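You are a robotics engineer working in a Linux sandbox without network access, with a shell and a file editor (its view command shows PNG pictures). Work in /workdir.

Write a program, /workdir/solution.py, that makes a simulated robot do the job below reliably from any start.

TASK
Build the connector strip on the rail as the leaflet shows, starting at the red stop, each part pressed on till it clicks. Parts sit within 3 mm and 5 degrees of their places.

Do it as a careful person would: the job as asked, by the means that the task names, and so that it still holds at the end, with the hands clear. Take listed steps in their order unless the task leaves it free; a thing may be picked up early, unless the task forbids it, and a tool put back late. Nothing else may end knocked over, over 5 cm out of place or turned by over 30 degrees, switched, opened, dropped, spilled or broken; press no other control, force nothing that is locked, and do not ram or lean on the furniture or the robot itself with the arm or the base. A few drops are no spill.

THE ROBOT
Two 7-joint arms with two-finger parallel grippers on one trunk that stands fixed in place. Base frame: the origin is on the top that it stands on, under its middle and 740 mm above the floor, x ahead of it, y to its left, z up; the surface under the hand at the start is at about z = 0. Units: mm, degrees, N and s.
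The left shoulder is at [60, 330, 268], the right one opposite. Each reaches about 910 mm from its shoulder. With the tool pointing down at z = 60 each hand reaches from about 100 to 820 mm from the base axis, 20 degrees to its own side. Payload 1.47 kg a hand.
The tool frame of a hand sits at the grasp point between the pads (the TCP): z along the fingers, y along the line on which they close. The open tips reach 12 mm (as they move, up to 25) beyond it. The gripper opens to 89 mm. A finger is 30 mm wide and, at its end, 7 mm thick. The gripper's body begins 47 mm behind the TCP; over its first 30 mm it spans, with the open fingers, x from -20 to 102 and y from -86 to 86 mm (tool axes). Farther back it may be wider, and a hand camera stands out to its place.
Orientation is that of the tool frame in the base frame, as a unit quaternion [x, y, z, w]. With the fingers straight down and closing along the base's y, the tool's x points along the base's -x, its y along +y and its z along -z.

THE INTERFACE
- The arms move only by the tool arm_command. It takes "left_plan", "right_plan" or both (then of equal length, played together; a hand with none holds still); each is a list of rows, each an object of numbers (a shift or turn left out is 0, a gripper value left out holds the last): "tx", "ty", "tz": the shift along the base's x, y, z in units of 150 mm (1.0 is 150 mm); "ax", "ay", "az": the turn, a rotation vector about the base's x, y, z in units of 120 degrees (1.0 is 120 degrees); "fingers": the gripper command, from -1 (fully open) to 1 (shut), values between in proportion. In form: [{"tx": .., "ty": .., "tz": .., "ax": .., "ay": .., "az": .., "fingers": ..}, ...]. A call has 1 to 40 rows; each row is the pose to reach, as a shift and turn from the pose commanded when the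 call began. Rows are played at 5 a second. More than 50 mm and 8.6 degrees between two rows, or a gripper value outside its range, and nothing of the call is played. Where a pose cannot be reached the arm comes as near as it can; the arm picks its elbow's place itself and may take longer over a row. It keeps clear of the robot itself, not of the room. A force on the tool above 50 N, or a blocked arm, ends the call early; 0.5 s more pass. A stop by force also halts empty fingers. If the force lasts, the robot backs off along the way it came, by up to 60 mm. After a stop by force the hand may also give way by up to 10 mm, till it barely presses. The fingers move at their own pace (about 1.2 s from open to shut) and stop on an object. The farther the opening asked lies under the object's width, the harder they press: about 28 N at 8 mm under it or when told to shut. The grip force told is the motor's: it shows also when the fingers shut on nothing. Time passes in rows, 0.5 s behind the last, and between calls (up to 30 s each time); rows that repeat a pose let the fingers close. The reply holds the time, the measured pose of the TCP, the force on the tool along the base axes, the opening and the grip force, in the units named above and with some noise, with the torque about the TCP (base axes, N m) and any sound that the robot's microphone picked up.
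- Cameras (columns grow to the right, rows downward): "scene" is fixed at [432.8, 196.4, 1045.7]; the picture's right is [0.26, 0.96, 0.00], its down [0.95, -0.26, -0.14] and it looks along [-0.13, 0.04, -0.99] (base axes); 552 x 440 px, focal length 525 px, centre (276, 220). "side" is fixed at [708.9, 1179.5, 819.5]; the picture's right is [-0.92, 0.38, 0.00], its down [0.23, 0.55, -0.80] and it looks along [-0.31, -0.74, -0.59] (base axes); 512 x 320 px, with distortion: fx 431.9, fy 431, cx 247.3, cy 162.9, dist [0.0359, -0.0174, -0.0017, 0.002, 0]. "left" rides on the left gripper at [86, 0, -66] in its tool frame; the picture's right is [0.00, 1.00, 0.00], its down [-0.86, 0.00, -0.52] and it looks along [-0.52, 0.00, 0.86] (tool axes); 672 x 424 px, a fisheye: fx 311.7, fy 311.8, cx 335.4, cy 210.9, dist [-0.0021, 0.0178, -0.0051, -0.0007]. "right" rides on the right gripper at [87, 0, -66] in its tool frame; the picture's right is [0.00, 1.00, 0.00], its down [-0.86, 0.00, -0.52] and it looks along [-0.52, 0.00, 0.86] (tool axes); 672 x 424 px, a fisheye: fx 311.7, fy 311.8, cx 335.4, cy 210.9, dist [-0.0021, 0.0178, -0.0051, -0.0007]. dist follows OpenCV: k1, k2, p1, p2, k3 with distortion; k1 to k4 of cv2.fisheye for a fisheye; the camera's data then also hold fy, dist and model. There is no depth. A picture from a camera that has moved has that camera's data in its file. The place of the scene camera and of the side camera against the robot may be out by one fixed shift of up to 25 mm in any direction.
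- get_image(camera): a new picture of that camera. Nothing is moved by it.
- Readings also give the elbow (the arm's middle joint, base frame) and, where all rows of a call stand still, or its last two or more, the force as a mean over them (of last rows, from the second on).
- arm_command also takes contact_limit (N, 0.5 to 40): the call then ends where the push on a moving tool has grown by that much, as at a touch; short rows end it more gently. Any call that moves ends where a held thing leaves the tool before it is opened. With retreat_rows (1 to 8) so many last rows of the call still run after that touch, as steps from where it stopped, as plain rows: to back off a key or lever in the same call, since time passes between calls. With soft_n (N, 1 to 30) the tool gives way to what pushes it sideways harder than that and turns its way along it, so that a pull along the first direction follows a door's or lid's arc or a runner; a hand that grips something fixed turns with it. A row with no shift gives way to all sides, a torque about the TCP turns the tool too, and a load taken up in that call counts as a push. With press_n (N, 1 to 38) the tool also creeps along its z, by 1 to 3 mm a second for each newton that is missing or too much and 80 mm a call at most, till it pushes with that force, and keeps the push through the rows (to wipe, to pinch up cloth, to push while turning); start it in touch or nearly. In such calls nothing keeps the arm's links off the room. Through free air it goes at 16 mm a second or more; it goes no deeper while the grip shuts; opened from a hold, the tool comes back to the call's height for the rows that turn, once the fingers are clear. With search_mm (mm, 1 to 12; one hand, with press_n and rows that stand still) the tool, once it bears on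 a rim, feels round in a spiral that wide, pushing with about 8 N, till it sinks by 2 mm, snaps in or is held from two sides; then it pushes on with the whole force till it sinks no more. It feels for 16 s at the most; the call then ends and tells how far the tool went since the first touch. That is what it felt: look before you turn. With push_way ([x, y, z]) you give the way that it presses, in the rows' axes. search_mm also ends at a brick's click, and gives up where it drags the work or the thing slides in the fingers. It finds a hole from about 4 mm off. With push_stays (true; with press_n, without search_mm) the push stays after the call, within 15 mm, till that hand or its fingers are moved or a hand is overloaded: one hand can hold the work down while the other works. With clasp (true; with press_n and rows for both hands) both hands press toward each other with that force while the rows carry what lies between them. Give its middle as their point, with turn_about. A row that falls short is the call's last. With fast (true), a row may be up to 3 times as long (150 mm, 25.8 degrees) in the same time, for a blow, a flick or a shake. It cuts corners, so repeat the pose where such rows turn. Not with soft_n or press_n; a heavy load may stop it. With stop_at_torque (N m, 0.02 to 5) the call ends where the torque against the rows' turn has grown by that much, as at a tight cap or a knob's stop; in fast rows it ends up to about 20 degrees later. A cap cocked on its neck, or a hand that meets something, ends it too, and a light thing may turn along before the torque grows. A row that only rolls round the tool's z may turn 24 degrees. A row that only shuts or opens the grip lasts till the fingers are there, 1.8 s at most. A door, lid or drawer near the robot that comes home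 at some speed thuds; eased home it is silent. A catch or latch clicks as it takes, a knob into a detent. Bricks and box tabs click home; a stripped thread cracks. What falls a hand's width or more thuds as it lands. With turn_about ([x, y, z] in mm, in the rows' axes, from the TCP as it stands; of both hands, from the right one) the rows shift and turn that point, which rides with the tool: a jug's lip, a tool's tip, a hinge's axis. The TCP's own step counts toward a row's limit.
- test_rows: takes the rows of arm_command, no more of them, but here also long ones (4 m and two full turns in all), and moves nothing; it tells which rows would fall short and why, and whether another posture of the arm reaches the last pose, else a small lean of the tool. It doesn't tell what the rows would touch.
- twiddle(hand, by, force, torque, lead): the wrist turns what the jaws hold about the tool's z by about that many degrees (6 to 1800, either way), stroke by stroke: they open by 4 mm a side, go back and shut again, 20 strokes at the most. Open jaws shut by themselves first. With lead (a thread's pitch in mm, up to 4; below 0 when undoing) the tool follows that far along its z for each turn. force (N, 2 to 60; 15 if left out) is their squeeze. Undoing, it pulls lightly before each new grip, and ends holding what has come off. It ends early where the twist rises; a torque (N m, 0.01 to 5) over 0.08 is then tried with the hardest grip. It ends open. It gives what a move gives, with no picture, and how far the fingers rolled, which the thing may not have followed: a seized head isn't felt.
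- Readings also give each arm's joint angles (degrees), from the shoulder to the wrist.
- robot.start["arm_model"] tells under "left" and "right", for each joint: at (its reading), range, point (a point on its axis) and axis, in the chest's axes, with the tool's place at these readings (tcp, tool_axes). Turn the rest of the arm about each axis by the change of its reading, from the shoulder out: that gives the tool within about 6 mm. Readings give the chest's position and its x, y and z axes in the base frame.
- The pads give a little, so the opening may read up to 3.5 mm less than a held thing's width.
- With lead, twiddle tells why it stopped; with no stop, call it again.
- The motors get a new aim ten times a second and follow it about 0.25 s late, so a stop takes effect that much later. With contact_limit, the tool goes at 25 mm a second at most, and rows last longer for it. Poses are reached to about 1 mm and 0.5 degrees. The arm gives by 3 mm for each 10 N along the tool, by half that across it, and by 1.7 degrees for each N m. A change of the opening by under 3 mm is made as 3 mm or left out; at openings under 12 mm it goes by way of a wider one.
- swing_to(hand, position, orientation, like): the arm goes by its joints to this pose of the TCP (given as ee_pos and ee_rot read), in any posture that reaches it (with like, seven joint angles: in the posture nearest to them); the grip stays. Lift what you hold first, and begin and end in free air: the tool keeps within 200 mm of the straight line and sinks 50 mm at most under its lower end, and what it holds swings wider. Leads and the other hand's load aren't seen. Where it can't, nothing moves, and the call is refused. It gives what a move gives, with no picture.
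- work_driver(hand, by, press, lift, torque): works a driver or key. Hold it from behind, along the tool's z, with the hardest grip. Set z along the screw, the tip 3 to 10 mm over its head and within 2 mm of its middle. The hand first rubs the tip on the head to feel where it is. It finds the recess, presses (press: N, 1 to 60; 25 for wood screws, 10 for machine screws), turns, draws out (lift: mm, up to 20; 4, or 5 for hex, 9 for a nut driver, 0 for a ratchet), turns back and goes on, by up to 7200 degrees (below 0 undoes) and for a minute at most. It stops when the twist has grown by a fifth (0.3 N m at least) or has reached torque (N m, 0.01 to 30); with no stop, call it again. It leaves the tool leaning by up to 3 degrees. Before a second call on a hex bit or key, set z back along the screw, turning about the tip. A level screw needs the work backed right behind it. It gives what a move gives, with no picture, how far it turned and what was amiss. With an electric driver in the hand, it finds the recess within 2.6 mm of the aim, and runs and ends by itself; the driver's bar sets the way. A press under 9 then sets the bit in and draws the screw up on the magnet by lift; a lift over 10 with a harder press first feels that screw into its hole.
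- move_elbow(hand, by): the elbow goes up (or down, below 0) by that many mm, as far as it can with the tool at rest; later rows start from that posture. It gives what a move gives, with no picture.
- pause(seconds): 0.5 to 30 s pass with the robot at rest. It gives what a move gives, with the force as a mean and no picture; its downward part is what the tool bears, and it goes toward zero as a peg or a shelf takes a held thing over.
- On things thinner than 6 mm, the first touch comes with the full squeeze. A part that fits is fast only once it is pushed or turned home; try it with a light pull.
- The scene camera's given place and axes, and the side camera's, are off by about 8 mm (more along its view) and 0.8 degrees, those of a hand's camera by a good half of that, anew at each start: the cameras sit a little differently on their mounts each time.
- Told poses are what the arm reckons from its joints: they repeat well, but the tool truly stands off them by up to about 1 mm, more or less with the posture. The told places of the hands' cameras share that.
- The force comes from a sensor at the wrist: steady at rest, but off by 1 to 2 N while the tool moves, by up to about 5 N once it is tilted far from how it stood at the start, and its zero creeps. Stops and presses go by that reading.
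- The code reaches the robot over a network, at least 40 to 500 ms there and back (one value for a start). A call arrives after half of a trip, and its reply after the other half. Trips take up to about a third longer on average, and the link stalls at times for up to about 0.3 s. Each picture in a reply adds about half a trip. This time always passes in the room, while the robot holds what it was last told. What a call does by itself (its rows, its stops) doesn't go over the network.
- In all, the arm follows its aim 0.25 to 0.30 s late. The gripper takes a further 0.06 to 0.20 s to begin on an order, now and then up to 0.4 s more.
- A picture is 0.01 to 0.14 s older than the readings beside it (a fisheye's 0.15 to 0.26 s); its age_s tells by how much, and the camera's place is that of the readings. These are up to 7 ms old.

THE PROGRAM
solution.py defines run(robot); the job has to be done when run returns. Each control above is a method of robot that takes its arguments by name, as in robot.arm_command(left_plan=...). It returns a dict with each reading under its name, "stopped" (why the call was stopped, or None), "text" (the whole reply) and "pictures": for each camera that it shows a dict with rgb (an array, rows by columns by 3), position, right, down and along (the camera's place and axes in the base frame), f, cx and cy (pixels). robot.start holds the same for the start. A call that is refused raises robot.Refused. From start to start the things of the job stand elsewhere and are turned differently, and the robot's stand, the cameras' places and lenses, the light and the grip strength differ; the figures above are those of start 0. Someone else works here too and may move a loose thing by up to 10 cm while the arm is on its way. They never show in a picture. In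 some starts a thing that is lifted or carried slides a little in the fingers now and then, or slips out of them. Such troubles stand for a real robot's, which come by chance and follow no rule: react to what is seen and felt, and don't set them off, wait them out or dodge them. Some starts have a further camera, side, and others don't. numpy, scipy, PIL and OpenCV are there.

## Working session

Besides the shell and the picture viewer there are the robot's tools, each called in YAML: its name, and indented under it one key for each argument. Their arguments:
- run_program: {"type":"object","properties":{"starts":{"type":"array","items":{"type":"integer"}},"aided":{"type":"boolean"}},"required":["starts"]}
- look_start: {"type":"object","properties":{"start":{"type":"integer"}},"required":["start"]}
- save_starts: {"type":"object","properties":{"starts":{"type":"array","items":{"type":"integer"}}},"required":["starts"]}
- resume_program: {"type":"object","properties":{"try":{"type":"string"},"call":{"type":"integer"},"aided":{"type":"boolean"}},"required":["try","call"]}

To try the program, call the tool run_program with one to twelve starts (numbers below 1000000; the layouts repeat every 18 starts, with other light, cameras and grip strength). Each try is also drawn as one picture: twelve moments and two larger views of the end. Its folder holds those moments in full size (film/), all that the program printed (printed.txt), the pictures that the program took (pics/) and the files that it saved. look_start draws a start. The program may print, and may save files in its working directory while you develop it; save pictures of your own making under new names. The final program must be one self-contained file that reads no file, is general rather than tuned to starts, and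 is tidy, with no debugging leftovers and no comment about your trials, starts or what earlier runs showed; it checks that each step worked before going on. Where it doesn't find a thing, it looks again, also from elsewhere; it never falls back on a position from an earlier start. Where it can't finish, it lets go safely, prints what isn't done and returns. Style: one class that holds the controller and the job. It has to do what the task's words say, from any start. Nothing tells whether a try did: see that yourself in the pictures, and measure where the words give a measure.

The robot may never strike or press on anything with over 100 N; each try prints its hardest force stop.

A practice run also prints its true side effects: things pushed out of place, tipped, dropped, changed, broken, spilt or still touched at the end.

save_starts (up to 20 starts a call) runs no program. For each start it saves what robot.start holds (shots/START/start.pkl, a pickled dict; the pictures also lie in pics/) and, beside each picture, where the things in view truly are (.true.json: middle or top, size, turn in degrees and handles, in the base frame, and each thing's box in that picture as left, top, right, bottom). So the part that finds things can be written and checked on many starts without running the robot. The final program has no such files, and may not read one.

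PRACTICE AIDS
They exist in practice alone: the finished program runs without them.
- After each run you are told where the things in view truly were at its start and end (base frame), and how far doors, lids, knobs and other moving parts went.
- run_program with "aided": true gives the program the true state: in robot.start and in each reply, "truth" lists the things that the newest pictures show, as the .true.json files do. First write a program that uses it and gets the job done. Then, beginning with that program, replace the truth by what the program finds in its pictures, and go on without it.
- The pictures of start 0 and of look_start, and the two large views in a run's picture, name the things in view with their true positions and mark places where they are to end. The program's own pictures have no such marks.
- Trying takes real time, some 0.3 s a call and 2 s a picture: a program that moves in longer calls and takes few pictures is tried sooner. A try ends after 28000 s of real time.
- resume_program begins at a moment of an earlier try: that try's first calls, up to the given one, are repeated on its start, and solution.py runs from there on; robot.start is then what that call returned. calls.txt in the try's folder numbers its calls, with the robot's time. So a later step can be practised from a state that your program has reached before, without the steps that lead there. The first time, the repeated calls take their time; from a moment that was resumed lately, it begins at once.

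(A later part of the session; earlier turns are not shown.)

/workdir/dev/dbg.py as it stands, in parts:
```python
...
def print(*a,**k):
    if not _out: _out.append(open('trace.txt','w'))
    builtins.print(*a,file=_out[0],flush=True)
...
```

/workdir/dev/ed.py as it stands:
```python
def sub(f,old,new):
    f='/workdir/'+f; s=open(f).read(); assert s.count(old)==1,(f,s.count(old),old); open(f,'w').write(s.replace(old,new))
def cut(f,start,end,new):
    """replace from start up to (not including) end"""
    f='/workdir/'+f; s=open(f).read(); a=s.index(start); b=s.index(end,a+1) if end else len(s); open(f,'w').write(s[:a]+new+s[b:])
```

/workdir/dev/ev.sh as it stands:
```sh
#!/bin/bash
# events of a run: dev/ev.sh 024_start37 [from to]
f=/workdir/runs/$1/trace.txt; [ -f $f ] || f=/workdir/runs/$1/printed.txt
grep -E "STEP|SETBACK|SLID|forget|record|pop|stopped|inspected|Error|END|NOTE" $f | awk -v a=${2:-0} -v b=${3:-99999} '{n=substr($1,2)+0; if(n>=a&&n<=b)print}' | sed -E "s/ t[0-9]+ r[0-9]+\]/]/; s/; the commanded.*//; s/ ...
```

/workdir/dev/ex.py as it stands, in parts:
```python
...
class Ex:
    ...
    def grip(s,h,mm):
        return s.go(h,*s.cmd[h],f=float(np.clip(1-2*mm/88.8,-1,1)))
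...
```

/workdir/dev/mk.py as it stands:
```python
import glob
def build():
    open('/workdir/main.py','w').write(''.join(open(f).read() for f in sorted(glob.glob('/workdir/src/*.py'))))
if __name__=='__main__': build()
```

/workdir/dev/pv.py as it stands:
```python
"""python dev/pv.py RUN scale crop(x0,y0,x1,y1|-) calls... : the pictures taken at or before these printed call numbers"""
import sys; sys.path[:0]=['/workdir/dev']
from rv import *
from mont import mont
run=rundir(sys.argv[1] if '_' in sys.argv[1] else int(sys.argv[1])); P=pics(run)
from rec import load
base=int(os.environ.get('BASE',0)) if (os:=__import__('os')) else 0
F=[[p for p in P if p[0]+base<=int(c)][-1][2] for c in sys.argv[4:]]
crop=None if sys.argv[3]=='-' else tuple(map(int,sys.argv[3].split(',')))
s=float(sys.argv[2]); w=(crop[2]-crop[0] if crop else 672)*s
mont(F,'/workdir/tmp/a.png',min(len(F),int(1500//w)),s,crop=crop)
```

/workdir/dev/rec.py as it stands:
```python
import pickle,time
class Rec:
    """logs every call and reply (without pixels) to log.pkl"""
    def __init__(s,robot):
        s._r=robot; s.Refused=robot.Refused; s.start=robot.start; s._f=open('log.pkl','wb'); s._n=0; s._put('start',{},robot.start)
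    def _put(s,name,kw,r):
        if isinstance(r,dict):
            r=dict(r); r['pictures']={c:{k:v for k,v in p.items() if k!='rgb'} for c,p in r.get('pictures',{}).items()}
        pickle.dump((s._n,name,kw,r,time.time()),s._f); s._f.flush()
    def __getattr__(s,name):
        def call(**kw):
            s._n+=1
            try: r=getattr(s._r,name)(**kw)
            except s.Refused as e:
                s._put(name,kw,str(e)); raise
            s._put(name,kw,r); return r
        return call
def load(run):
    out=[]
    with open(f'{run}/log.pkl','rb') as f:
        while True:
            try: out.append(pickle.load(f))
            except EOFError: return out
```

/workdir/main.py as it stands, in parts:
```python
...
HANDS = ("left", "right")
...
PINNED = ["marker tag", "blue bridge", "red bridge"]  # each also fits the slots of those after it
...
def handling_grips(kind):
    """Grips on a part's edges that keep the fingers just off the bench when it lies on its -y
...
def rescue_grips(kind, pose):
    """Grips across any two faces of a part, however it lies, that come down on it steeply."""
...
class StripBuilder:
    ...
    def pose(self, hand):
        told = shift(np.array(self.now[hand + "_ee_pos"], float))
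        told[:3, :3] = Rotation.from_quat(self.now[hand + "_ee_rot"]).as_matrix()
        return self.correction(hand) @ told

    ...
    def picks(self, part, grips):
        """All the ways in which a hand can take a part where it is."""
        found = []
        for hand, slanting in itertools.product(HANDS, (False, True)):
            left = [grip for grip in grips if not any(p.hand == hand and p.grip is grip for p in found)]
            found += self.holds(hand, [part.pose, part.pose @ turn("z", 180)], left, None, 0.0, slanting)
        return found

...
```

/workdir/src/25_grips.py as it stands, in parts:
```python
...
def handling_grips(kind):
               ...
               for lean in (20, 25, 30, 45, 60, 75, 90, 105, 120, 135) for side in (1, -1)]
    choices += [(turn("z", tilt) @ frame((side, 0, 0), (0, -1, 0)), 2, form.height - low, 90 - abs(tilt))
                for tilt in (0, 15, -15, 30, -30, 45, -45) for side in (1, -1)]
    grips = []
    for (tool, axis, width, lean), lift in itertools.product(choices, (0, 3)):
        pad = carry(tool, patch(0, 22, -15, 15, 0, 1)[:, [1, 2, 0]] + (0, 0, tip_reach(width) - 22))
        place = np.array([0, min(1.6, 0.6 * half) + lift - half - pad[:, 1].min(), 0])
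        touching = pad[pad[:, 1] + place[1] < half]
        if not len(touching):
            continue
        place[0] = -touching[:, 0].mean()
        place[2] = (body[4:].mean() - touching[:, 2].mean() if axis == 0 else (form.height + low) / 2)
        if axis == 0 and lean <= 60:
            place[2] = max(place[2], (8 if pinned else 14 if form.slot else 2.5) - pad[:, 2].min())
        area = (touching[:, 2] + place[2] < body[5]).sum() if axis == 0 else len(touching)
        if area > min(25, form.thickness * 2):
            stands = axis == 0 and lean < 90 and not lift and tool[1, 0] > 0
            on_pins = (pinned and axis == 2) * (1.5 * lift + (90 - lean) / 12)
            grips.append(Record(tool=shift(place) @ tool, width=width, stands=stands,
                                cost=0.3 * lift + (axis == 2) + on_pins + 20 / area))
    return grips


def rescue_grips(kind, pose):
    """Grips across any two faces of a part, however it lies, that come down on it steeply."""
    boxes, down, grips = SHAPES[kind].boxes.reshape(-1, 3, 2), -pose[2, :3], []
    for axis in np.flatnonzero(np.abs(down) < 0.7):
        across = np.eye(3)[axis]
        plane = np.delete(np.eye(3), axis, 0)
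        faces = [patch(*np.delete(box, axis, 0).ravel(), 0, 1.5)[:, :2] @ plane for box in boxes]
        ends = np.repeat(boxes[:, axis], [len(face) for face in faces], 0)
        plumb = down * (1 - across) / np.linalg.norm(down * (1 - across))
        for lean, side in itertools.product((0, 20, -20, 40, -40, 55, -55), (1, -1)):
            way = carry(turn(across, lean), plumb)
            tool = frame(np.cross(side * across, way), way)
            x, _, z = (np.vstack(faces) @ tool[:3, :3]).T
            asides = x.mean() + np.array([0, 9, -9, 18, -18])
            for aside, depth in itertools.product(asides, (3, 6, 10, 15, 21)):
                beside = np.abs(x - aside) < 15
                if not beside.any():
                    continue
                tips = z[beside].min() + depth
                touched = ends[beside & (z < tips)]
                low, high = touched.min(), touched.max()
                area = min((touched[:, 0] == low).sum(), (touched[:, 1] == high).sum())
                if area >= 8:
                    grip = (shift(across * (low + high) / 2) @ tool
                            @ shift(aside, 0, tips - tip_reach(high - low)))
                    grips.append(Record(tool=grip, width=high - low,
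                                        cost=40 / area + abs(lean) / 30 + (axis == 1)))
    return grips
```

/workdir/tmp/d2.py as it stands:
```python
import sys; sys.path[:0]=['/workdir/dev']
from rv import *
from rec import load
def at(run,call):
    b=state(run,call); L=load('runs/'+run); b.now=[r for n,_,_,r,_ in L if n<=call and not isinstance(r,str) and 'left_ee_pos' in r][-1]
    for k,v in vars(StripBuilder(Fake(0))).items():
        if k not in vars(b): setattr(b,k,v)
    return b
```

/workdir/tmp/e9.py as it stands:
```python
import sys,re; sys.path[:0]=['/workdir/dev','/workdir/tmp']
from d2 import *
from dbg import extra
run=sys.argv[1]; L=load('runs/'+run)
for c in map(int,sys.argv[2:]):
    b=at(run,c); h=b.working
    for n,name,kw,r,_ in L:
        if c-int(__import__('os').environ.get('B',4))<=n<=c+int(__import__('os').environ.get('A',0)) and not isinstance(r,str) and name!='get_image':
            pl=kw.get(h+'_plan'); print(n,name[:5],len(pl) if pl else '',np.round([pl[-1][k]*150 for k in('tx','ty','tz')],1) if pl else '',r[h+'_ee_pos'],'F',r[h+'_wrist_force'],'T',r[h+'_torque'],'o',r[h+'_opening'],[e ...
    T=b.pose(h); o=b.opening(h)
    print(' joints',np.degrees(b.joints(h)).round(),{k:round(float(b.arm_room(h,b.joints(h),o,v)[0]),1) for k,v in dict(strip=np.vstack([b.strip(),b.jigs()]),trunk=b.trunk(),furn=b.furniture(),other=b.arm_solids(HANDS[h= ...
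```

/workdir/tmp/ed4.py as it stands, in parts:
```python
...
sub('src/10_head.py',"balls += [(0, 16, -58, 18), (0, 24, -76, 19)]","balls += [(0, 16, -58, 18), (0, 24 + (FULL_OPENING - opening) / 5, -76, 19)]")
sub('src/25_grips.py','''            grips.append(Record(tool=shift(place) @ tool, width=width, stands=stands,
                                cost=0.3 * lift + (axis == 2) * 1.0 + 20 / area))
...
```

run_program:
  starts: [211,212,213,214,215,216]
  aided: true

```text
start 211: the program ran to its end; ended at 2266 s after 1221 calls; force stops 0; side effects: none; picture: runs/033_start211/film.png
truly, at the start (base frame, mm): end clamp middle [265.0, 404.0, 6.0], turned -93.0 degrees; phase terminal middle [290.0, 293.0, 8.0], turned 138.0 degrees; phase terminal middle [142.0, 464.0, 8.0], turned -172.0 degrees; phase terminal middle [283.0, 497.0, 8.0], turned 164.0 degrees; partition plate middle [293.0, 85.0, 34.0], turned -90.0 degrees; neutral terminal middle [374.0, 285.0, 8.0], turned 177.0 degrees; neutral terminal middle [483.0, 402.0, 8.0], turned 0.0 degrees; earth terminal middle [391.0, 383.0, 8.0], turned -85.0 degrees; earth terminal middle [261.0, -218.0, 8.0], turned 125.0 degrees; end clamp middle [156.0, -43.0, 6.0], turned -70.0 degrees; plug-in bridge middle [158.0, 360.0, 4.0], turned -83.0 degrees; plug-in bridge middle [217.0, -113.0, 4.0], turned -126.0 degrees; marker tag middle [362.0, 215.0, 6.0], turned 19.0 degrees; leaflet middle [535.0, 117.0, 133.0], turned -87.0 degrees
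truly, at the end (base frame, mm): end clamp middle [195.0, 264.0, 41.0], turned -90.0 degrees; phase terminal middle [195.0, 250.0, 45.0], turned -90.0 degrees; phase terminal middle [195.0, 234.0, 45.0], turned 90.0 degrees; phase terminal middle [195.0, 219.0, 45.0], turned 90.0 degrees; partition plate middle [195.0, 209.0, 49.0], turned -90.0 degrees; neutral terminal middle [195.0, 199.0, 45.0], turned 90.0 degrees; neutral terminal middle [195.0, 184.0, 45.0], turned 90.0 degrees; earth terminal middle [195.0, 168.0, 45.0], turned -90.0 degrees; earth terminal middle [195.0, 153.0, 45.0], turned 90.0 degrees; end clamp middle [195.0, 139.0, 41.0], turned 90.0 degrees; plug-in bridge middle [195.0, 234.0, 72.0], turned -90.0 degrees; plug-in bridge middle [195.0, 191.0, 72.0], turned 90.0 degrees; marker tag middle [195.0, 139.0, 67.0], turned -90.0 degrees
the strip is built: every part has clicked home
END 13 setbacks 1 MB 310

start 212: the program ran to its end; ended at 2002 s after 1261 calls; force stops 0; side effects: none; picture: runs/033_start212/film.png
truly, at the start (base frame, mm): end clamp middle [369.0, -164.0, 6.0], turned -157.0 degrees; phase terminal middle [381.0, 54.0, 8.0], turned 28.0 degrees; phase terminal middle [287.0, -109.0, 8.0], turned -26.0 degrees; phase terminal middle [264.0, 255.0, 8.0], turned 167.0 degrees; partition plate middle [293.0, -215.0, 34.0], turned -90.0 degrees; neutral terminal middle [294.0, -25.0, 8.0], turned -28.0 degrees; neutral terminal middle [166.0, 96.0, 8.0], turned 134.0 degrees; earth terminal middle [21.0, 190.0, 8.0], turned -173.0 degrees; earth terminal middle [408.0, -436.0, 8.0], turned -83.0 degrees; end clamp middle [374.0, -274.0, 6.0], turned 25.0 degrees; plug-in bridge middle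 [193.0, -284.0, 4.0], turned -45.0 degrees; plug-in bridge middle [360.0, -372.0, 4.0], turned 10.0 degrees; marker tag middle [241.0, -174.0, 9.0], turned -7.0 degrees; leaflet middle [558.0, -132.0, 133.0], turned -98.0 degrees
truly, at the end (base frame, mm): end clamp middle [195.0, -36.0, 41.0], turned 90.0 degrees; phase terminal middle [195.0, -66.0, 45.0], turned 90.0 degrees; phase terminal middle [195.0, -50.0, 45.0], turned 90.0 degrees; phase terminal middle [195.0, -81.0, 45.0], turned 90.0 degrees; partition plate middle [195.0, -91.0, 49.0], turned -90.0 degrees; neutral terminal middle [195.0, -101.0, 45.0], turned -90.0 degrees; neutral terminal middle [195.0, -116.0, 45.0], turned -90.0 degrees; earth terminal middle [195.0, -132.0, 45.0], turned -90.0 degrees; earth terminal middle [195.0, -147.0, 45.0], turned 90.0 degrees; end clamp middle [195.0, -161.0, 41.0], turned -90.0 degrees; plug-in bridge middle [195.0, -66.0, 72.0], turned -90.0 degrees; plug-in bridge middle [195.0, -109.0, 72.0], turned -90.0 degrees; marker tag middle [195.0, -161.0, 67.0], turned 90.0 degrees
the strip is built: every part has clicked home
END 13 setbacks 7 MB 316

start 213: the program ran to its end; ended at 1658 s after 1056 calls; force stops 0; side effects: none; picture: runs/033_start213/film.png
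truly, at the start (base frame, mm): end clamp middle [383.0, 83.0, 6.0], turned -40.0 degrees; phase terminal middle [416.0, 228.0, 8.0], turned 147.0 degrees; phase terminal middle [447.0, 140.0, 8.0], turned 143.0 degrees; phase terminal middle [545.0, 255.0, 8.0], turned -159.0 degrees; partition plate middle [267.0, 65.0, 34.0], turned -135.0 degrees; neutral terminal middle [309.0, 146.0, 8.0], turned -54.0 degrees; neutral terminal middle [570.0, 434.0, 8.0], turned 88.0 degrees; earth terminal middle [447.0, 385.0, 8.0], turned -169.0 degrees; earth terminal middle [128.0, -79.0, 26.0], turned 62.0 degrees; end clamp middle [90.0, 107.0, 6.0], turned 67.0 degrees; plug-in bridge middle [371.0, 180.0, 4.0], turned 134.0 degrees; plug-in bridge middle [157.0, 176.0, 7.0], turned -160.0 degrees; marker tag middle [195.0, -184.0, 6.0], turned 154.0 degrees; leaflet middle [587.0, 17.0, 133.0], turned -125.0 degrees
truly, at the end (base frame, mm): end clamp middle [324.0, 261.0, 41.0], turned 45.0 degrees; phase terminal middle [314.0, 251.0, 45.0], turned 45.0 degrees; phase terminal middle [304.0, 240.0, 45.0], turned 45.0 degrees; phase terminal middle [293.0, 229.0, 45.0], turned 45.0 degrees; partition plate middle [286.0, 222.0, 49.0], turned -135.0 degrees; neutral terminal middle [279.0, 215.0, 45.0], turned 45.0 degrees; neutral terminal middle [268.0, 204.0, 45.0], turned 45.0 degrees; earth terminal middle [246.0, 182.0, 45.0], turned 45.0 degrees; earth terminal middle [257.0, 193.0, 45.0], turned 45.0 degrees; end clamp middle [236.0, 173.0, 41.0], turned 45.0 degrees; plug-in bridge middle [304.0, 240.0, 72.0], turned -135.0 degrees; plug-in bridge middle [273.0, 210.0, 72.0], turned -135.0 degrees; marker tag middle [236.0, 173.0, 67.0], turned -135.0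 degrees; leaflet middle [587.0, 17.0, 133.0], turned -125.0 degrees
the strip is built: every part has clicked home
END 13 setbacks 3 MB 307

start 214: the program ran to its end; ended at 1482 s after 936 calls; force stops 0; side effects: none; picture: runs/033_start214/film.png
truly, at the start (base frame, mm): end clamp middle [631.0, 329.0, 6.0], turned -129.0 degrees; phase terminal middle [433.0, 314.0, 8.0], turned 119.0 degrees; phase terminal middle [507.0, 453.0, 8.0], turned -19.0 degrees; phase terminal middle [277.0, 420.0, 8.0], turned -62.0 degrees; partition plate middle [267.0, 65.0, 34.0], turned -135.0 degrees; neutral terminal middle [371.0, 377.0, 8.0], turned -68.0 degrees; neutral terminal middle [477.0, 245.0, 8.0], turned 123.0 degrees; earth terminal middle [473.0, 128.0, 8.0], turned -108.0 degrees; earth terminal middle [141.0, 103.0, 8.0], turned 154.0 degrees; end clamp middle [114.0, -118.0, 6.0], turned -167.0 degrees; plug-in bridge middle [396.0, 59.0, 4.0], turned -77.0 degrees; plug-in bridge middle [237.0, 256.0, 7.0], turned -87.0 degrees; marker tag middle [400.0, 221.0, 6.0], turned -2.0 degrees; leaflet middle [569.0, 3.0, 133.0], turned -136.0 degrees
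truly, at the end (base frame, mm): end clamp middle [324.0, 261.0, 41.0], turned 45.0 degrees; phase terminal middle [314.0, 251.0, 45.0], turned 45.0 degrees; phase terminal middle [293.0, 229.0, 45.0], turned 45.0 degrees; phase terminal middle [304.0, 240.0, 45.0], turned 45.0 degrees; partition plate middle [286.0, 222.0, 49.0], turned -135.0 degrees; neutral terminal middle [279.0, 215.0, 45.0], turned 45.0 degrees; neutral terminal middle [268.0, 204.0, 45.0], turned 45.0 degrees; earth terminal middle [246.0, 182.0, 45.0], turned 45.0 degrees; earth terminal middle [257.0, 193.0, 45.0], turned 45.0 degrees; end clamp middle [236.0, 173.0, 41.0], turned 45.0 degrees; plug-in bridge middle [304.0, 240.0, 72.0], turned -135.0 degrees; plug-in bridge middle [273.0, 210.0, 72.0], turned -135.0 degrees; marker tag middle [236.0, 173.0, 67.0], turned -136.0 degrees; leaflet middle [569.0, 3.0, 133.0], turned -136.0 degrees
the strip is built: every part has clicked home
END 13 setbacks 0 MB 306

start 215: the program ran to its end; ended at 1715 s after 1108 calls; force stops 0; side effects: none; picture: runs/033_start215/film.png
truly, at the start (base frame, mm): end clamp middle [371.0, 539.0, 6.0], turned -109.0 degrees; phase terminal middle [356.0, 428.0, 8.0], turned -53.0 degrees; phase terminal middle [40.0, 486.0, 8.0], turned 113.0 degrees; phase terminal middle [308.0, 219.0, 8.0], turned 149.0 degrees; partition plate middle [293.0, 85.0, 34.0], turned -90.0 degrees; neutral terminal middle [382.0, 126.0, 8.0], turned -12.0 degrees; neutral terminal middle [250.0, 410.0, 8.0], turned -86.0 degrees; earth terminal middle [193.0, 493.0, 8.0], turned -161.0 degrees; earth terminal middle [59.0, 166.0, 8.0], turned 145.0 degrees; end clamp middle [142.0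, -91.0, 6.0], turned -9.0 degrees; plug-in bridge middle [332.0, 323.0, 4.0], turned -127.0 degrees; plug-in bridge middle [137.0, 62.0, 4.0], turned -37.0 degrees; marker tag middle [363.0, -126.0, 6.0], turned 12.0 degrees; leaflet middle [549.0, 91.0, 133.0], turned -81.0 degrees
truly, at the end (base frame, mm): end clamp middle [195.0, 139.0, 41.0], turned 90.0 degrees; phase terminal middle [195.0, 234.0, 45.0], turned -90.0 degrees; phase terminal middle [195.0, 219.0, 45.0], turned -90.0 degrees; phase terminal middle [195.0, 250.0, 45.0], turned 90.0 degrees; partition plate middle [195.0, 209.0, 49.0], turned -90.0 degrees; neutral terminal middle [195.0, 199.0, 45.0], turned 90.0 degrees; neutral terminal middle [195.0, 184.0, 45.0], turned 90.0 degrees; earth terminal middle [195.0, 153.0, 45.0], turned -90.0 degrees; earth terminal middle [195.0, 168.0, 45.0], turned -90.0 degrees; end clamp middle [195.0, 264.0, 41.0], turned -90.0 degrees; plug-in bridge middle [195.0, 234.0, 72.0], turned -90.0 degrees; plug-in bridge middle [195.0, 191.0, 72.0], turned -90.0 degrees; marker tag middle [195.0, 139.0, 67.0], turned -90.0 degrees
the strip is built: every part has clicked home
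END 13 setbacks 2 MB 302

start 216: the program ran to its end; ended at 1654 s after 1055 calls; force stops 0; side effects: none; picture: runs/033_start216/film.png
truly, at the start (base frame, mm): end clamp middle [547.0, 443.0, 6.0], turned -18.0 degrees; phase terminal middle [315.0, 421.0, 8.0], turned -83.0 degrees; phase terminal middle [124.0, 246.0, 8.0], turned 131.0 degrees; phase terminal middle [417.0, 328.0, 8.0], turned -120.0 degrees; partition plate middle [267.0, 65.0, 34.0], turned -135.0 degrees; neutral terminal middle [248.0, 342.0, 8.0], turned -89.0 degrees; neutral terminal middle [481.0, 515.0, 8.0], turned -56.0 degrees; earth terminal middle [444.0, 235.0, 8.0], turned -60.0 degrees; earth terminal middle [69.0, 109.0, 8.0], turned 131.0 degrees; end clamp middle [386.0, 136.0, 6.0], turned 95.0 degrees; plug-in bridge middle [334.0, 183.0, 4.0], turned 126.0 degrees; plug-in bridge middle [310.0, -3.0, 4.0], turned 170.0 degrees; marker tag middle [82.0, -161.0, 6.0], turned 165.0 degrees; leaflet middle [578.0, 59.0, 133.0], turned -134.0 degrees
truly, at the end (base frame, mm): end clamp middle [236.0, 173.0, 41.0], turned 45.0 degrees; phase terminal middle [293.0, 229.0, 45.0], turned -135.0 degrees; phase terminal middle [304.0, 240.0, 45.0], turned -135.0 degrees; phase terminal middle [314.0, 251.0, 45.0], turned 45.0 degrees; partition plate middle [286.0, 222.0, 49.0], turned -135.0 degrees; neutral terminal middle [279.0, 215.0, 45.0], turned 45.0 degrees; neutral terminal middle [268.0, 204.0, 45.0], turned 45.0 degrees; earth terminal middle [257.0, 193.0, 45.0], turned 45.0 degrees; earth terminal middle [246.0, 182.0, 45.0], turned -135.0 degrees; end clamp middle [324.0, 261.0, 41.0], turned -135.0 degrees; plug-in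 bridge middle [304.0, 240.0, 72.0], turned -135.0 degrees; plug-in bridge middle [273.0, 210.0, 72.0], turned -135.0 degrees; marker tag middle [236.0, 173.0, 67.0], turned -136.0 degrees; leaflet middle [578.0, 59.0, 133.0], turned -134.0 degrees
the strip is built: every part has clicked home
END 13 setbacks 0 MB 308
```

```bash
cd /workdir; for s in 211 212 213 215; do echo == $s; dev/ev.sh 033_start$s | grep -E -B1 "SETBACK|rescue|press_on|search_rail|SLID" | grep -v "^--" | cut -c1-110; done
```

```text
== 211
[58] record blue bridge [ 219 -114 4] mark 0.82 reach 150
[58] NOTE rescue red bridge [159 360 4] up [ 0 1 -0]
[283] record phase [143 465 7] mark 0.73 reach 148
[283] SETBACK the part is not where it was
== 212
[92] STEP 0 marker tag lay right 47>45 [ 240 -173 9] [308 103 5]
[102] SETBACK the fingers missed the part
[122] record marker tag [ 238 -174 10] mark 0.92 reach 150
[122] NOTE rescue marker tag [ 238 -174 10] up [-0.01 0.96 -0.28]
[136] arm_command ['stopped in row 1 (right hand): the held thing left the tool
[137] SETBACK the fingers missed the part
[155] STEP 0 marker tag lay right 15>0 [ 239 -171 9] [ 290 -507 5]
[164] SETBACK the fingers touched something on their way down
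[182] STEP 0 marker tag lay right 22>15 [ 239 -171 9] [ 510 -410 5]
[194] SETBACK the fingers missed the part
[214] record marker tag [ 238 -171 10] mark 0.89 reach 150
[214] NOTE rescue marker tag [ 238 -171 10] up [-0.01 0.95 -0.3 ]
[222] SETBACK the fingers touched something on their way down
[255] record phase [ 307 -131 8] mark 0.81 reach 150
[255] NOTE rescue marker tag [ 239 -171 10] up [ 0 0.96 -0.29]
[264] SETBACK the fingers touched something on their way down
[284] record marker tag [ 238 -171 10] mark 0.92 reach 150
[284] NOTE rescue marker tag [ 238 -171 10] up [-0.01 0.96 -0.29]
[298] swing_to ['heard: thud', 'stopped (right hand): the held thing left the tool
[298] SETBACK the part slipped out of the fingers
== 213
[267] arm_command ['stopped in row 5 (right hand): the held thing left the tool
[267] SETBACK the part slipped out of the fingers
[282] arm_command ['stopped in row 5 (right hand): the held thing left the tool
[282] SETBACK the part slipped out of the fingers
[363] arm_command ['stopped in row 5 (right hand): the held thing left the tool
[363] SETBACK the part slipped out of the fingers
[617] STEP 7 earth seat left 0>0 [128 -79 26] [258 194 19]
[639] SLID [ 0.9 -0.3 3.2] rv[-0 -1 -0.1]
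== 215
[577] record red bridge [324 318 4] mark 0.76 reach 410
[583] SETBACK there is no way to the part's next place
[1031] record marker tag [419 -46 6] mark 0.98 reach 190
[1031] SETBACK the part is not where it was
```

```bash
cd /workdir && python dev/pv.py 033_start212 1.0 186,110,486,400 96 120 128 158 186 218 260 290 293 302; B=3 python tmp/e9.py 033_start212 102 136 164 194 222 264 | cut -c1-190 | grep -v joints | sed -E 's/ T \[[^]]*\]//'
```

```text
100 arm_c 9 [  0.5   0.3 -37.8] [248.8, -166.3, 35.6] F [-0.8, 0.3, 0.1] o 41.6 []
101 arm_c 2 [0. 0. 0.] [251.5, -165.5, 36.4] F [4.5, 0.5, 1.1] o 19.2 []
102 arm_c 2 [0. 0. 0.] [251.5, -165.6, 36.4] F [-0.9, 0.2, 0.1] o 41.6 []
133 arm_c 9 [  0.4   0.2 -36.7] [252.5, -173.7, 34.8] F [-0.3, 0.6, 0.1] o 30.4 []
134 arm_c 2 [ 0.3  0.6 -0.1] [253.3, -172.3, 35.2] F [0.0, 0.5, 0.2] o 30.4 []
135 arm_c 2 [-0.4 -0.6 -0.4] [253.0, -173.1, 35.1] F [-0.3, 0.1, 0.2] o 30.4 []
136 arm_c 2 [0. 0. 0.] [253.3, -173.2, 36.5] F [0.2, 0.3, 1.2] o 0.0 ['stopped in row 1 (right hand): the held thing left the tool; the commanded pose is now the']
161 arm_c 2 [  0.2   0.3 -37.2] [245.6, -170.8, 70.4] F [-0.1, 0.5, 0.3] o 41.6 []
162 pause   [245.6, -170.8, 70.3] F [-0.1, 0.6, 0.1] o 41.6 []
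164 arm_c 9 [  0.3  -0.2 -37.8] [246.6, -171.0, 34.8] F [-0.3, 0.4, 1.2] o 42.0 ['stopped in row 9 (right hand): the force on the tool changed by as much as was asked; 
191 arm_c 2 [ 0.1 -0.6  0.1] [247.3, -170.5, 72.9] F [0.2, 0.6, -0.1] o 42.0 []
192 arm_c 9 [ -0.3  -0.2 -37.4] [247.5, -170.7, 35.6] F [0.3, 0.6, -0.1] o 42.0 []
193 arm_c 2 [0. 0. 0.] [250.7, -169.6, 37.8] F [4.3, 1.7, 2.2] o 18.4 []
194 arm_c 2 [0. 0. 0.] [250.7, -169.6, 37.7] F [0.2, 0.8, 0.0] o 42.4 []
219 arm_c 2 [  0.5   0.4 -37.2] [252.2, -151.9, 69.4] F [0.1, 0.5, 0.1] o 29.6 []
220 pause   [252.0, -152.1, 69.3] F [0.1, 0.6, -0.1] o 29.6 []
222 arm_c 9 [ -0.1  -0.3 -37.7] [252.4, -151.8, 37.4] F [0.0, 0.0, 1.7] o 29.6 ['stopped in row 9 (right hand): the force on the tool changed by as much as was asked; t
261 arm_c 2 [  0.7   0.6 -36.8] [252.6, -152.2, 69.4] F [0.2, 0.4, 0.1] o 29.6 []
262 pause   [252.4, -152.3, 69.7] F [0.0, 0.6, 0.2] o 29.6 []
264 arm_c 9 [ -0.2  -0.4 -38.2] [252.5, -152.2, 35.9] F [-0.1, 0.5, -0.2] o 29.6 ['stopped in row 9 (right hand): the force on the tool changed by as much as was asked;
```

View /workdir/tmp/a.png

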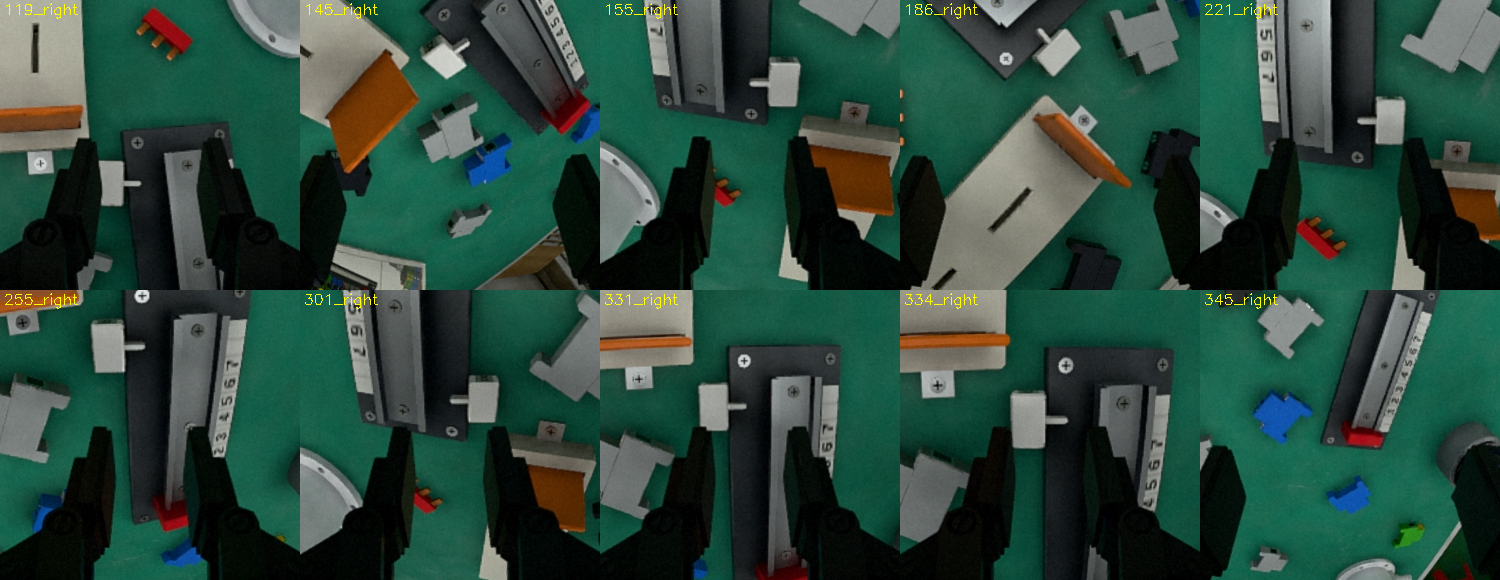

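```bash
cd /workdir && cat > tmp/e13.py <<'EOF'
import sys,re; sys.path[:0]=['/workdir/dev','/workdir/tmp']
from d2 import *
import main
b=at('033_start212',122); p=[q for q in b.loose if q.kind=='marker tag'][0]; b.shunned={h:[] for h in HANDS}
print(p.pose.round(2))
def show(tag):
    P=b.picks(p,handling_grips(p.kind)+rescue_grips(p.kind,p.pose)); P.sort(key=lambda s:s.cost); print(tag,len(P))
    for ax in (0,2):
        Q=[s for s in P if np.abs(s.grip.tool[:3,1]).argmax()==ax]
        print('  axis',ax,len(Q),[(s.hand[0],'H' if hasattr(s.grip,'stands') else 'R',int(s.grip.width),round(s.cost,1),round(s.grip.cost,1),s.pose[:3,3].round().tolist()) for s in Q[:3]])
for g in (12,8,6): main.GAPE=g; show('gape %d'%g)
main.GAPE=12; b.loose=[q for q in b.loose if q.kind!='partition plate']; b.done=5; show('no partition')
b.done=12; b.loose=[p]; show('end')
EOF
python tmp/e13.py
```

```text
[[  -0.01    0.28    0.96  223.69]
 [   1.      0.01    0.   -173.56]
 [  -0.01    0.96   -0.28   13.85]
 [   0.      0.      0.      1.  ]]
gape 12 89
  axis 0 41 [('l', 'R', 30, np.float64(1.3), np.float64(0.8), [231.0, -173.0, 31.0]), ('l', 'R', 30, np.float64(1.3), np.float64(0.8), [231.0, -173.0, 31.0]), ('l', 'R', 30, np.float64(1.5), np.float64(0.9), [240.0, -173.0, 35.0])]
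  axis 2 48 [('l', 'R', 18, np.float64(1.3), np.float64(0.7), [252.0, -173.0, 35.0]), ('l', 'R', 18, np.float64(1.3), np.float64(0.7), [252.0, -173.0, 35.0]), ('l', 'R', 18, np.float64(1.5), np.float64(0.9), [251.0, -155.0, 31.0])]
gape 8 105
  axis 0 37 [('l', 'R', 30, np.float64(1.5), np.float64(0.9), [240.0, -173.0, 35.0]), ('l', 'R', 30, np.float64(1.5), np.float64(0.9), [240.0, -173.0, 35.0]), ('l', 'R', 30, np.float64(1.9), np.float64(1.4), [231.0, -173.0, 35.0])]
  axis 2 68 [('l', 'R', 18, np.float64(1.5), np.float64(0.9), [251.0, -155.0, 31.0]), ('l', 'R', 18, np.float64(1.5), np.float64(0.9), [251.0, -155.0, 31.0]), ('l', 'R', 18, np.float64(2.1), np.float64(1.5), [251.0, -155.0, 34.0])]
gape 6 105
  axis 0 37 [('l', 'R', 30, np.float64(1.5), np.float64(0.9), [240.0, -173.0, 35.0]), ('l', 'R', 30, np.float64(1.5), np.float64(0.9), [240.0, -173.0, 35.0]), ('l', 'R', 30, np.float64(1.9), np.float64(1.4), [231.0, -173.0, 35.0])]
  axis 2 68 [('l', 'R', 18, np.float64(1.5), np.float64(0.9), [251.0, -155.0, 31.0]), ('l', 'R', 18, np.float64(1.5), np.float64(0.9), [251.0, -155.0, 31.0]), ('l', 'R', 18, np.float64(2.1), np.float64(1.5), [251.0, -155.0, 34.0])]
no partition 122
  axis 0 65 [('l', 'R', 30, np.float64(1.3), np.float64(0.8), [231.0, -173.0, 31.0]), ('l', 'R', 30, np.float64(1.3), np.float64(0.8), [231.0, -173.0, 31.0]), ('l', 'R', 30, np.float64(1.5), np.float64(0.9), [240.0, -173.0, 35.0])]
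  axis 2 57 [('l', 'R', 18, np.float64(1.3), np.float64(0.7), [252.0, -173.0, 35.0]), ('l', 'R', 18, np.float64(1.3), np.float64(0.7), [252.0, -173.0, 35.0]), ('l', 'R', 18, np.float64(1.5), np.float64(0.9), [251.0, -155.0, 31.0])]
end 59
  axis 0 16 [('l', 'R', 30, np.float64(1.5), np.float64(0.9), [240.0, -173.0, 35.0]), ('l', 'R', 30, np.float64(1.5), np.float64(0.9), [240.0, -173.0, 35.0]), ('l', 'R', 30, np.float64(3.3), np.float64(2.7), [250.0, -173.0, 36.0])]
  axis 2 43 [('l', 'R', 18, np.float64(1.3), np.float64(0.7), [252.0, -173.0, 35.0]), ('l', 'R', 18, np.float64(1.3), np.float64(0.7), [252.0, -173.0, 35.0]), ('l', 'R', 18, np.float64(1.5), np.float64(0.9), [252.0, -164.0, 34.0])]
```

```bash
cd /workdir && cat > tmp/ed5.py <<'EOF'
import sys; sys.path[:0]=['/workdir/dev']
from ed import *
G='src/25_grips.py'
sub(G,'''            on_pins = (pinned and axis == 2) * (1.5 * lift + (90 - lean) / 12)
''','')
sub(G,"0.3 * lift + (axis == 2) + on_pins + 20 / area","0.3 * lift + (axis == 2) + 20 / area")
sub(G,'''        if not len(touching):
            continue
''','''        rides_over_pins = pinned and axis == 2 and (lift or lean < 90)
        if rides_over_pins or not len(touching):
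            continue
''')
sub(G,'''        across = np.eye(3)[axis]
''','''        across, doubt = np.eye(3)[axis], (0, 1, 2 * (kind in PINNED))[axis]
''')
sub(G,"cost=40 / area + abs(lean) / 30 + (axis == 1)))","cost=40 / area + abs(lean) / 30 + doubt))")
EOF
python tmp/ed5.py && python dev/mk.py && python tmp/e13.py | sed -n 5,7p | cut -c1-200; (timeout 560 python tmp/t9.py 0 3 9 10 2 > tmp/o1.txt 2>&1 & timeout 560 python tmp/t9.py 1 3 9 16 0 > tmp/o2.txt 2>&1; wait); cat tmp/o1.txt tmp/o2.txt | sed -E 's/ (en|ph|pa|ne|ea)[LR]//g; s/ \|//g' | cut -c1-170
```

```text
gape 12 89
  axis 0 41 [('l', 'R', 30, np.float64(1.3), np.float64(0.8), [231.0, -173.0, 31.0]), ('l', 'R', 30, np.float64(1.3), np.float64(0.8), [231.0, -173.0, 31.0]), ('l', 'R', 30, np.float64(1.5), np.float6
  axis 2 48 [('l', 'R', 18, np.float64(3.3), np.float64(2.7), [252.0, -173.0, 35.0]), ('l', 'R', 18, np.float64(3.3), np.float64(2.7), [252.0, -173.0, 35.0]), ('l', 'R', 18, np.float64(3.5), np.float6
3 done 13 150s maL reL ASIDE reL reR reR blR blL blL maL
9 done 13 101s reL ASIDE reL reR blL blL maL maL maL
10 done 13 151s reR maR ASIDE reR reR reR blR blL blL maR maL
2 done 13 101s reR reR reR blR blL blL maL maL maL
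3 done 13 124s maR reL ASIDE reR reR blR blL blL maL maL
9 done 13 144s reL ASIDE reL reR reR blR blL blL maR maL maL
16 done 13 121s blR ASIDE reR reL reR blL blL maR maR maL
0 done 13 104s reR reR reR blL blL maL maL maL
```

```bash
cd /workdir && diff <(cat src/*.py) main.py && grep -c rides_over_pins main.py && cat solution.py && ls runs | tail -3
```

```text
2
import sys; sys.path[:0]=['/workdir/dev']
from dbg import *
def run(robot): Dbg(robot).go()
033_start214
033_start215
033_start216
```

```bash
cd /workdir; ls; wc main.py; cat solution.py | head; cat dev/ev.sh; ls tries 2>/dev/null | tail
```

```text
__pycache__
dev
main.py
pics
runs
shots
solution.py
src
start0
tmp
  2321  14838 122464 main.py
import sys; sys.path[:0]=['/workdir/dev']
from dbg import *
def run(robot): Dbg(robot).go()
#!/bin/bash
# events of a run: dev/ev.sh 024_start37 [from to]
f=/workdir/runs/$1/trace.txt; [ -f $f ] || f=/workdir/runs/$1/printed.txt
grep -E "STEP|SETBACK|SLID|forget|record|pop|stopped|inspected|Error|END|NOTE" $f | awk -v a=${2:-0} -v b=${3:-99999} '{n=substr($1,2)+0; if(n>=a&&n<=b)print}' | sed -E "s/ t[0-9]+ r[0-9]+\]/]/; s/; the commanded.*//; s/\(the readings.*//; s/ +/ /g; s/ terminal//; s/\. / /g; s/\.\]/]/g" | cut -c1-130
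```

```bash
cd /workdir; python dev/mk.py; cp main.py solution.py; cp main.py tmp/final_v2.py; python -c "import solution"; ls runs | tail -3; df -h /workdir | tail -1
```

```text
033_start214
033_start215
033_start216
/dev/vda        252G  3.4G   78G   5% /
```

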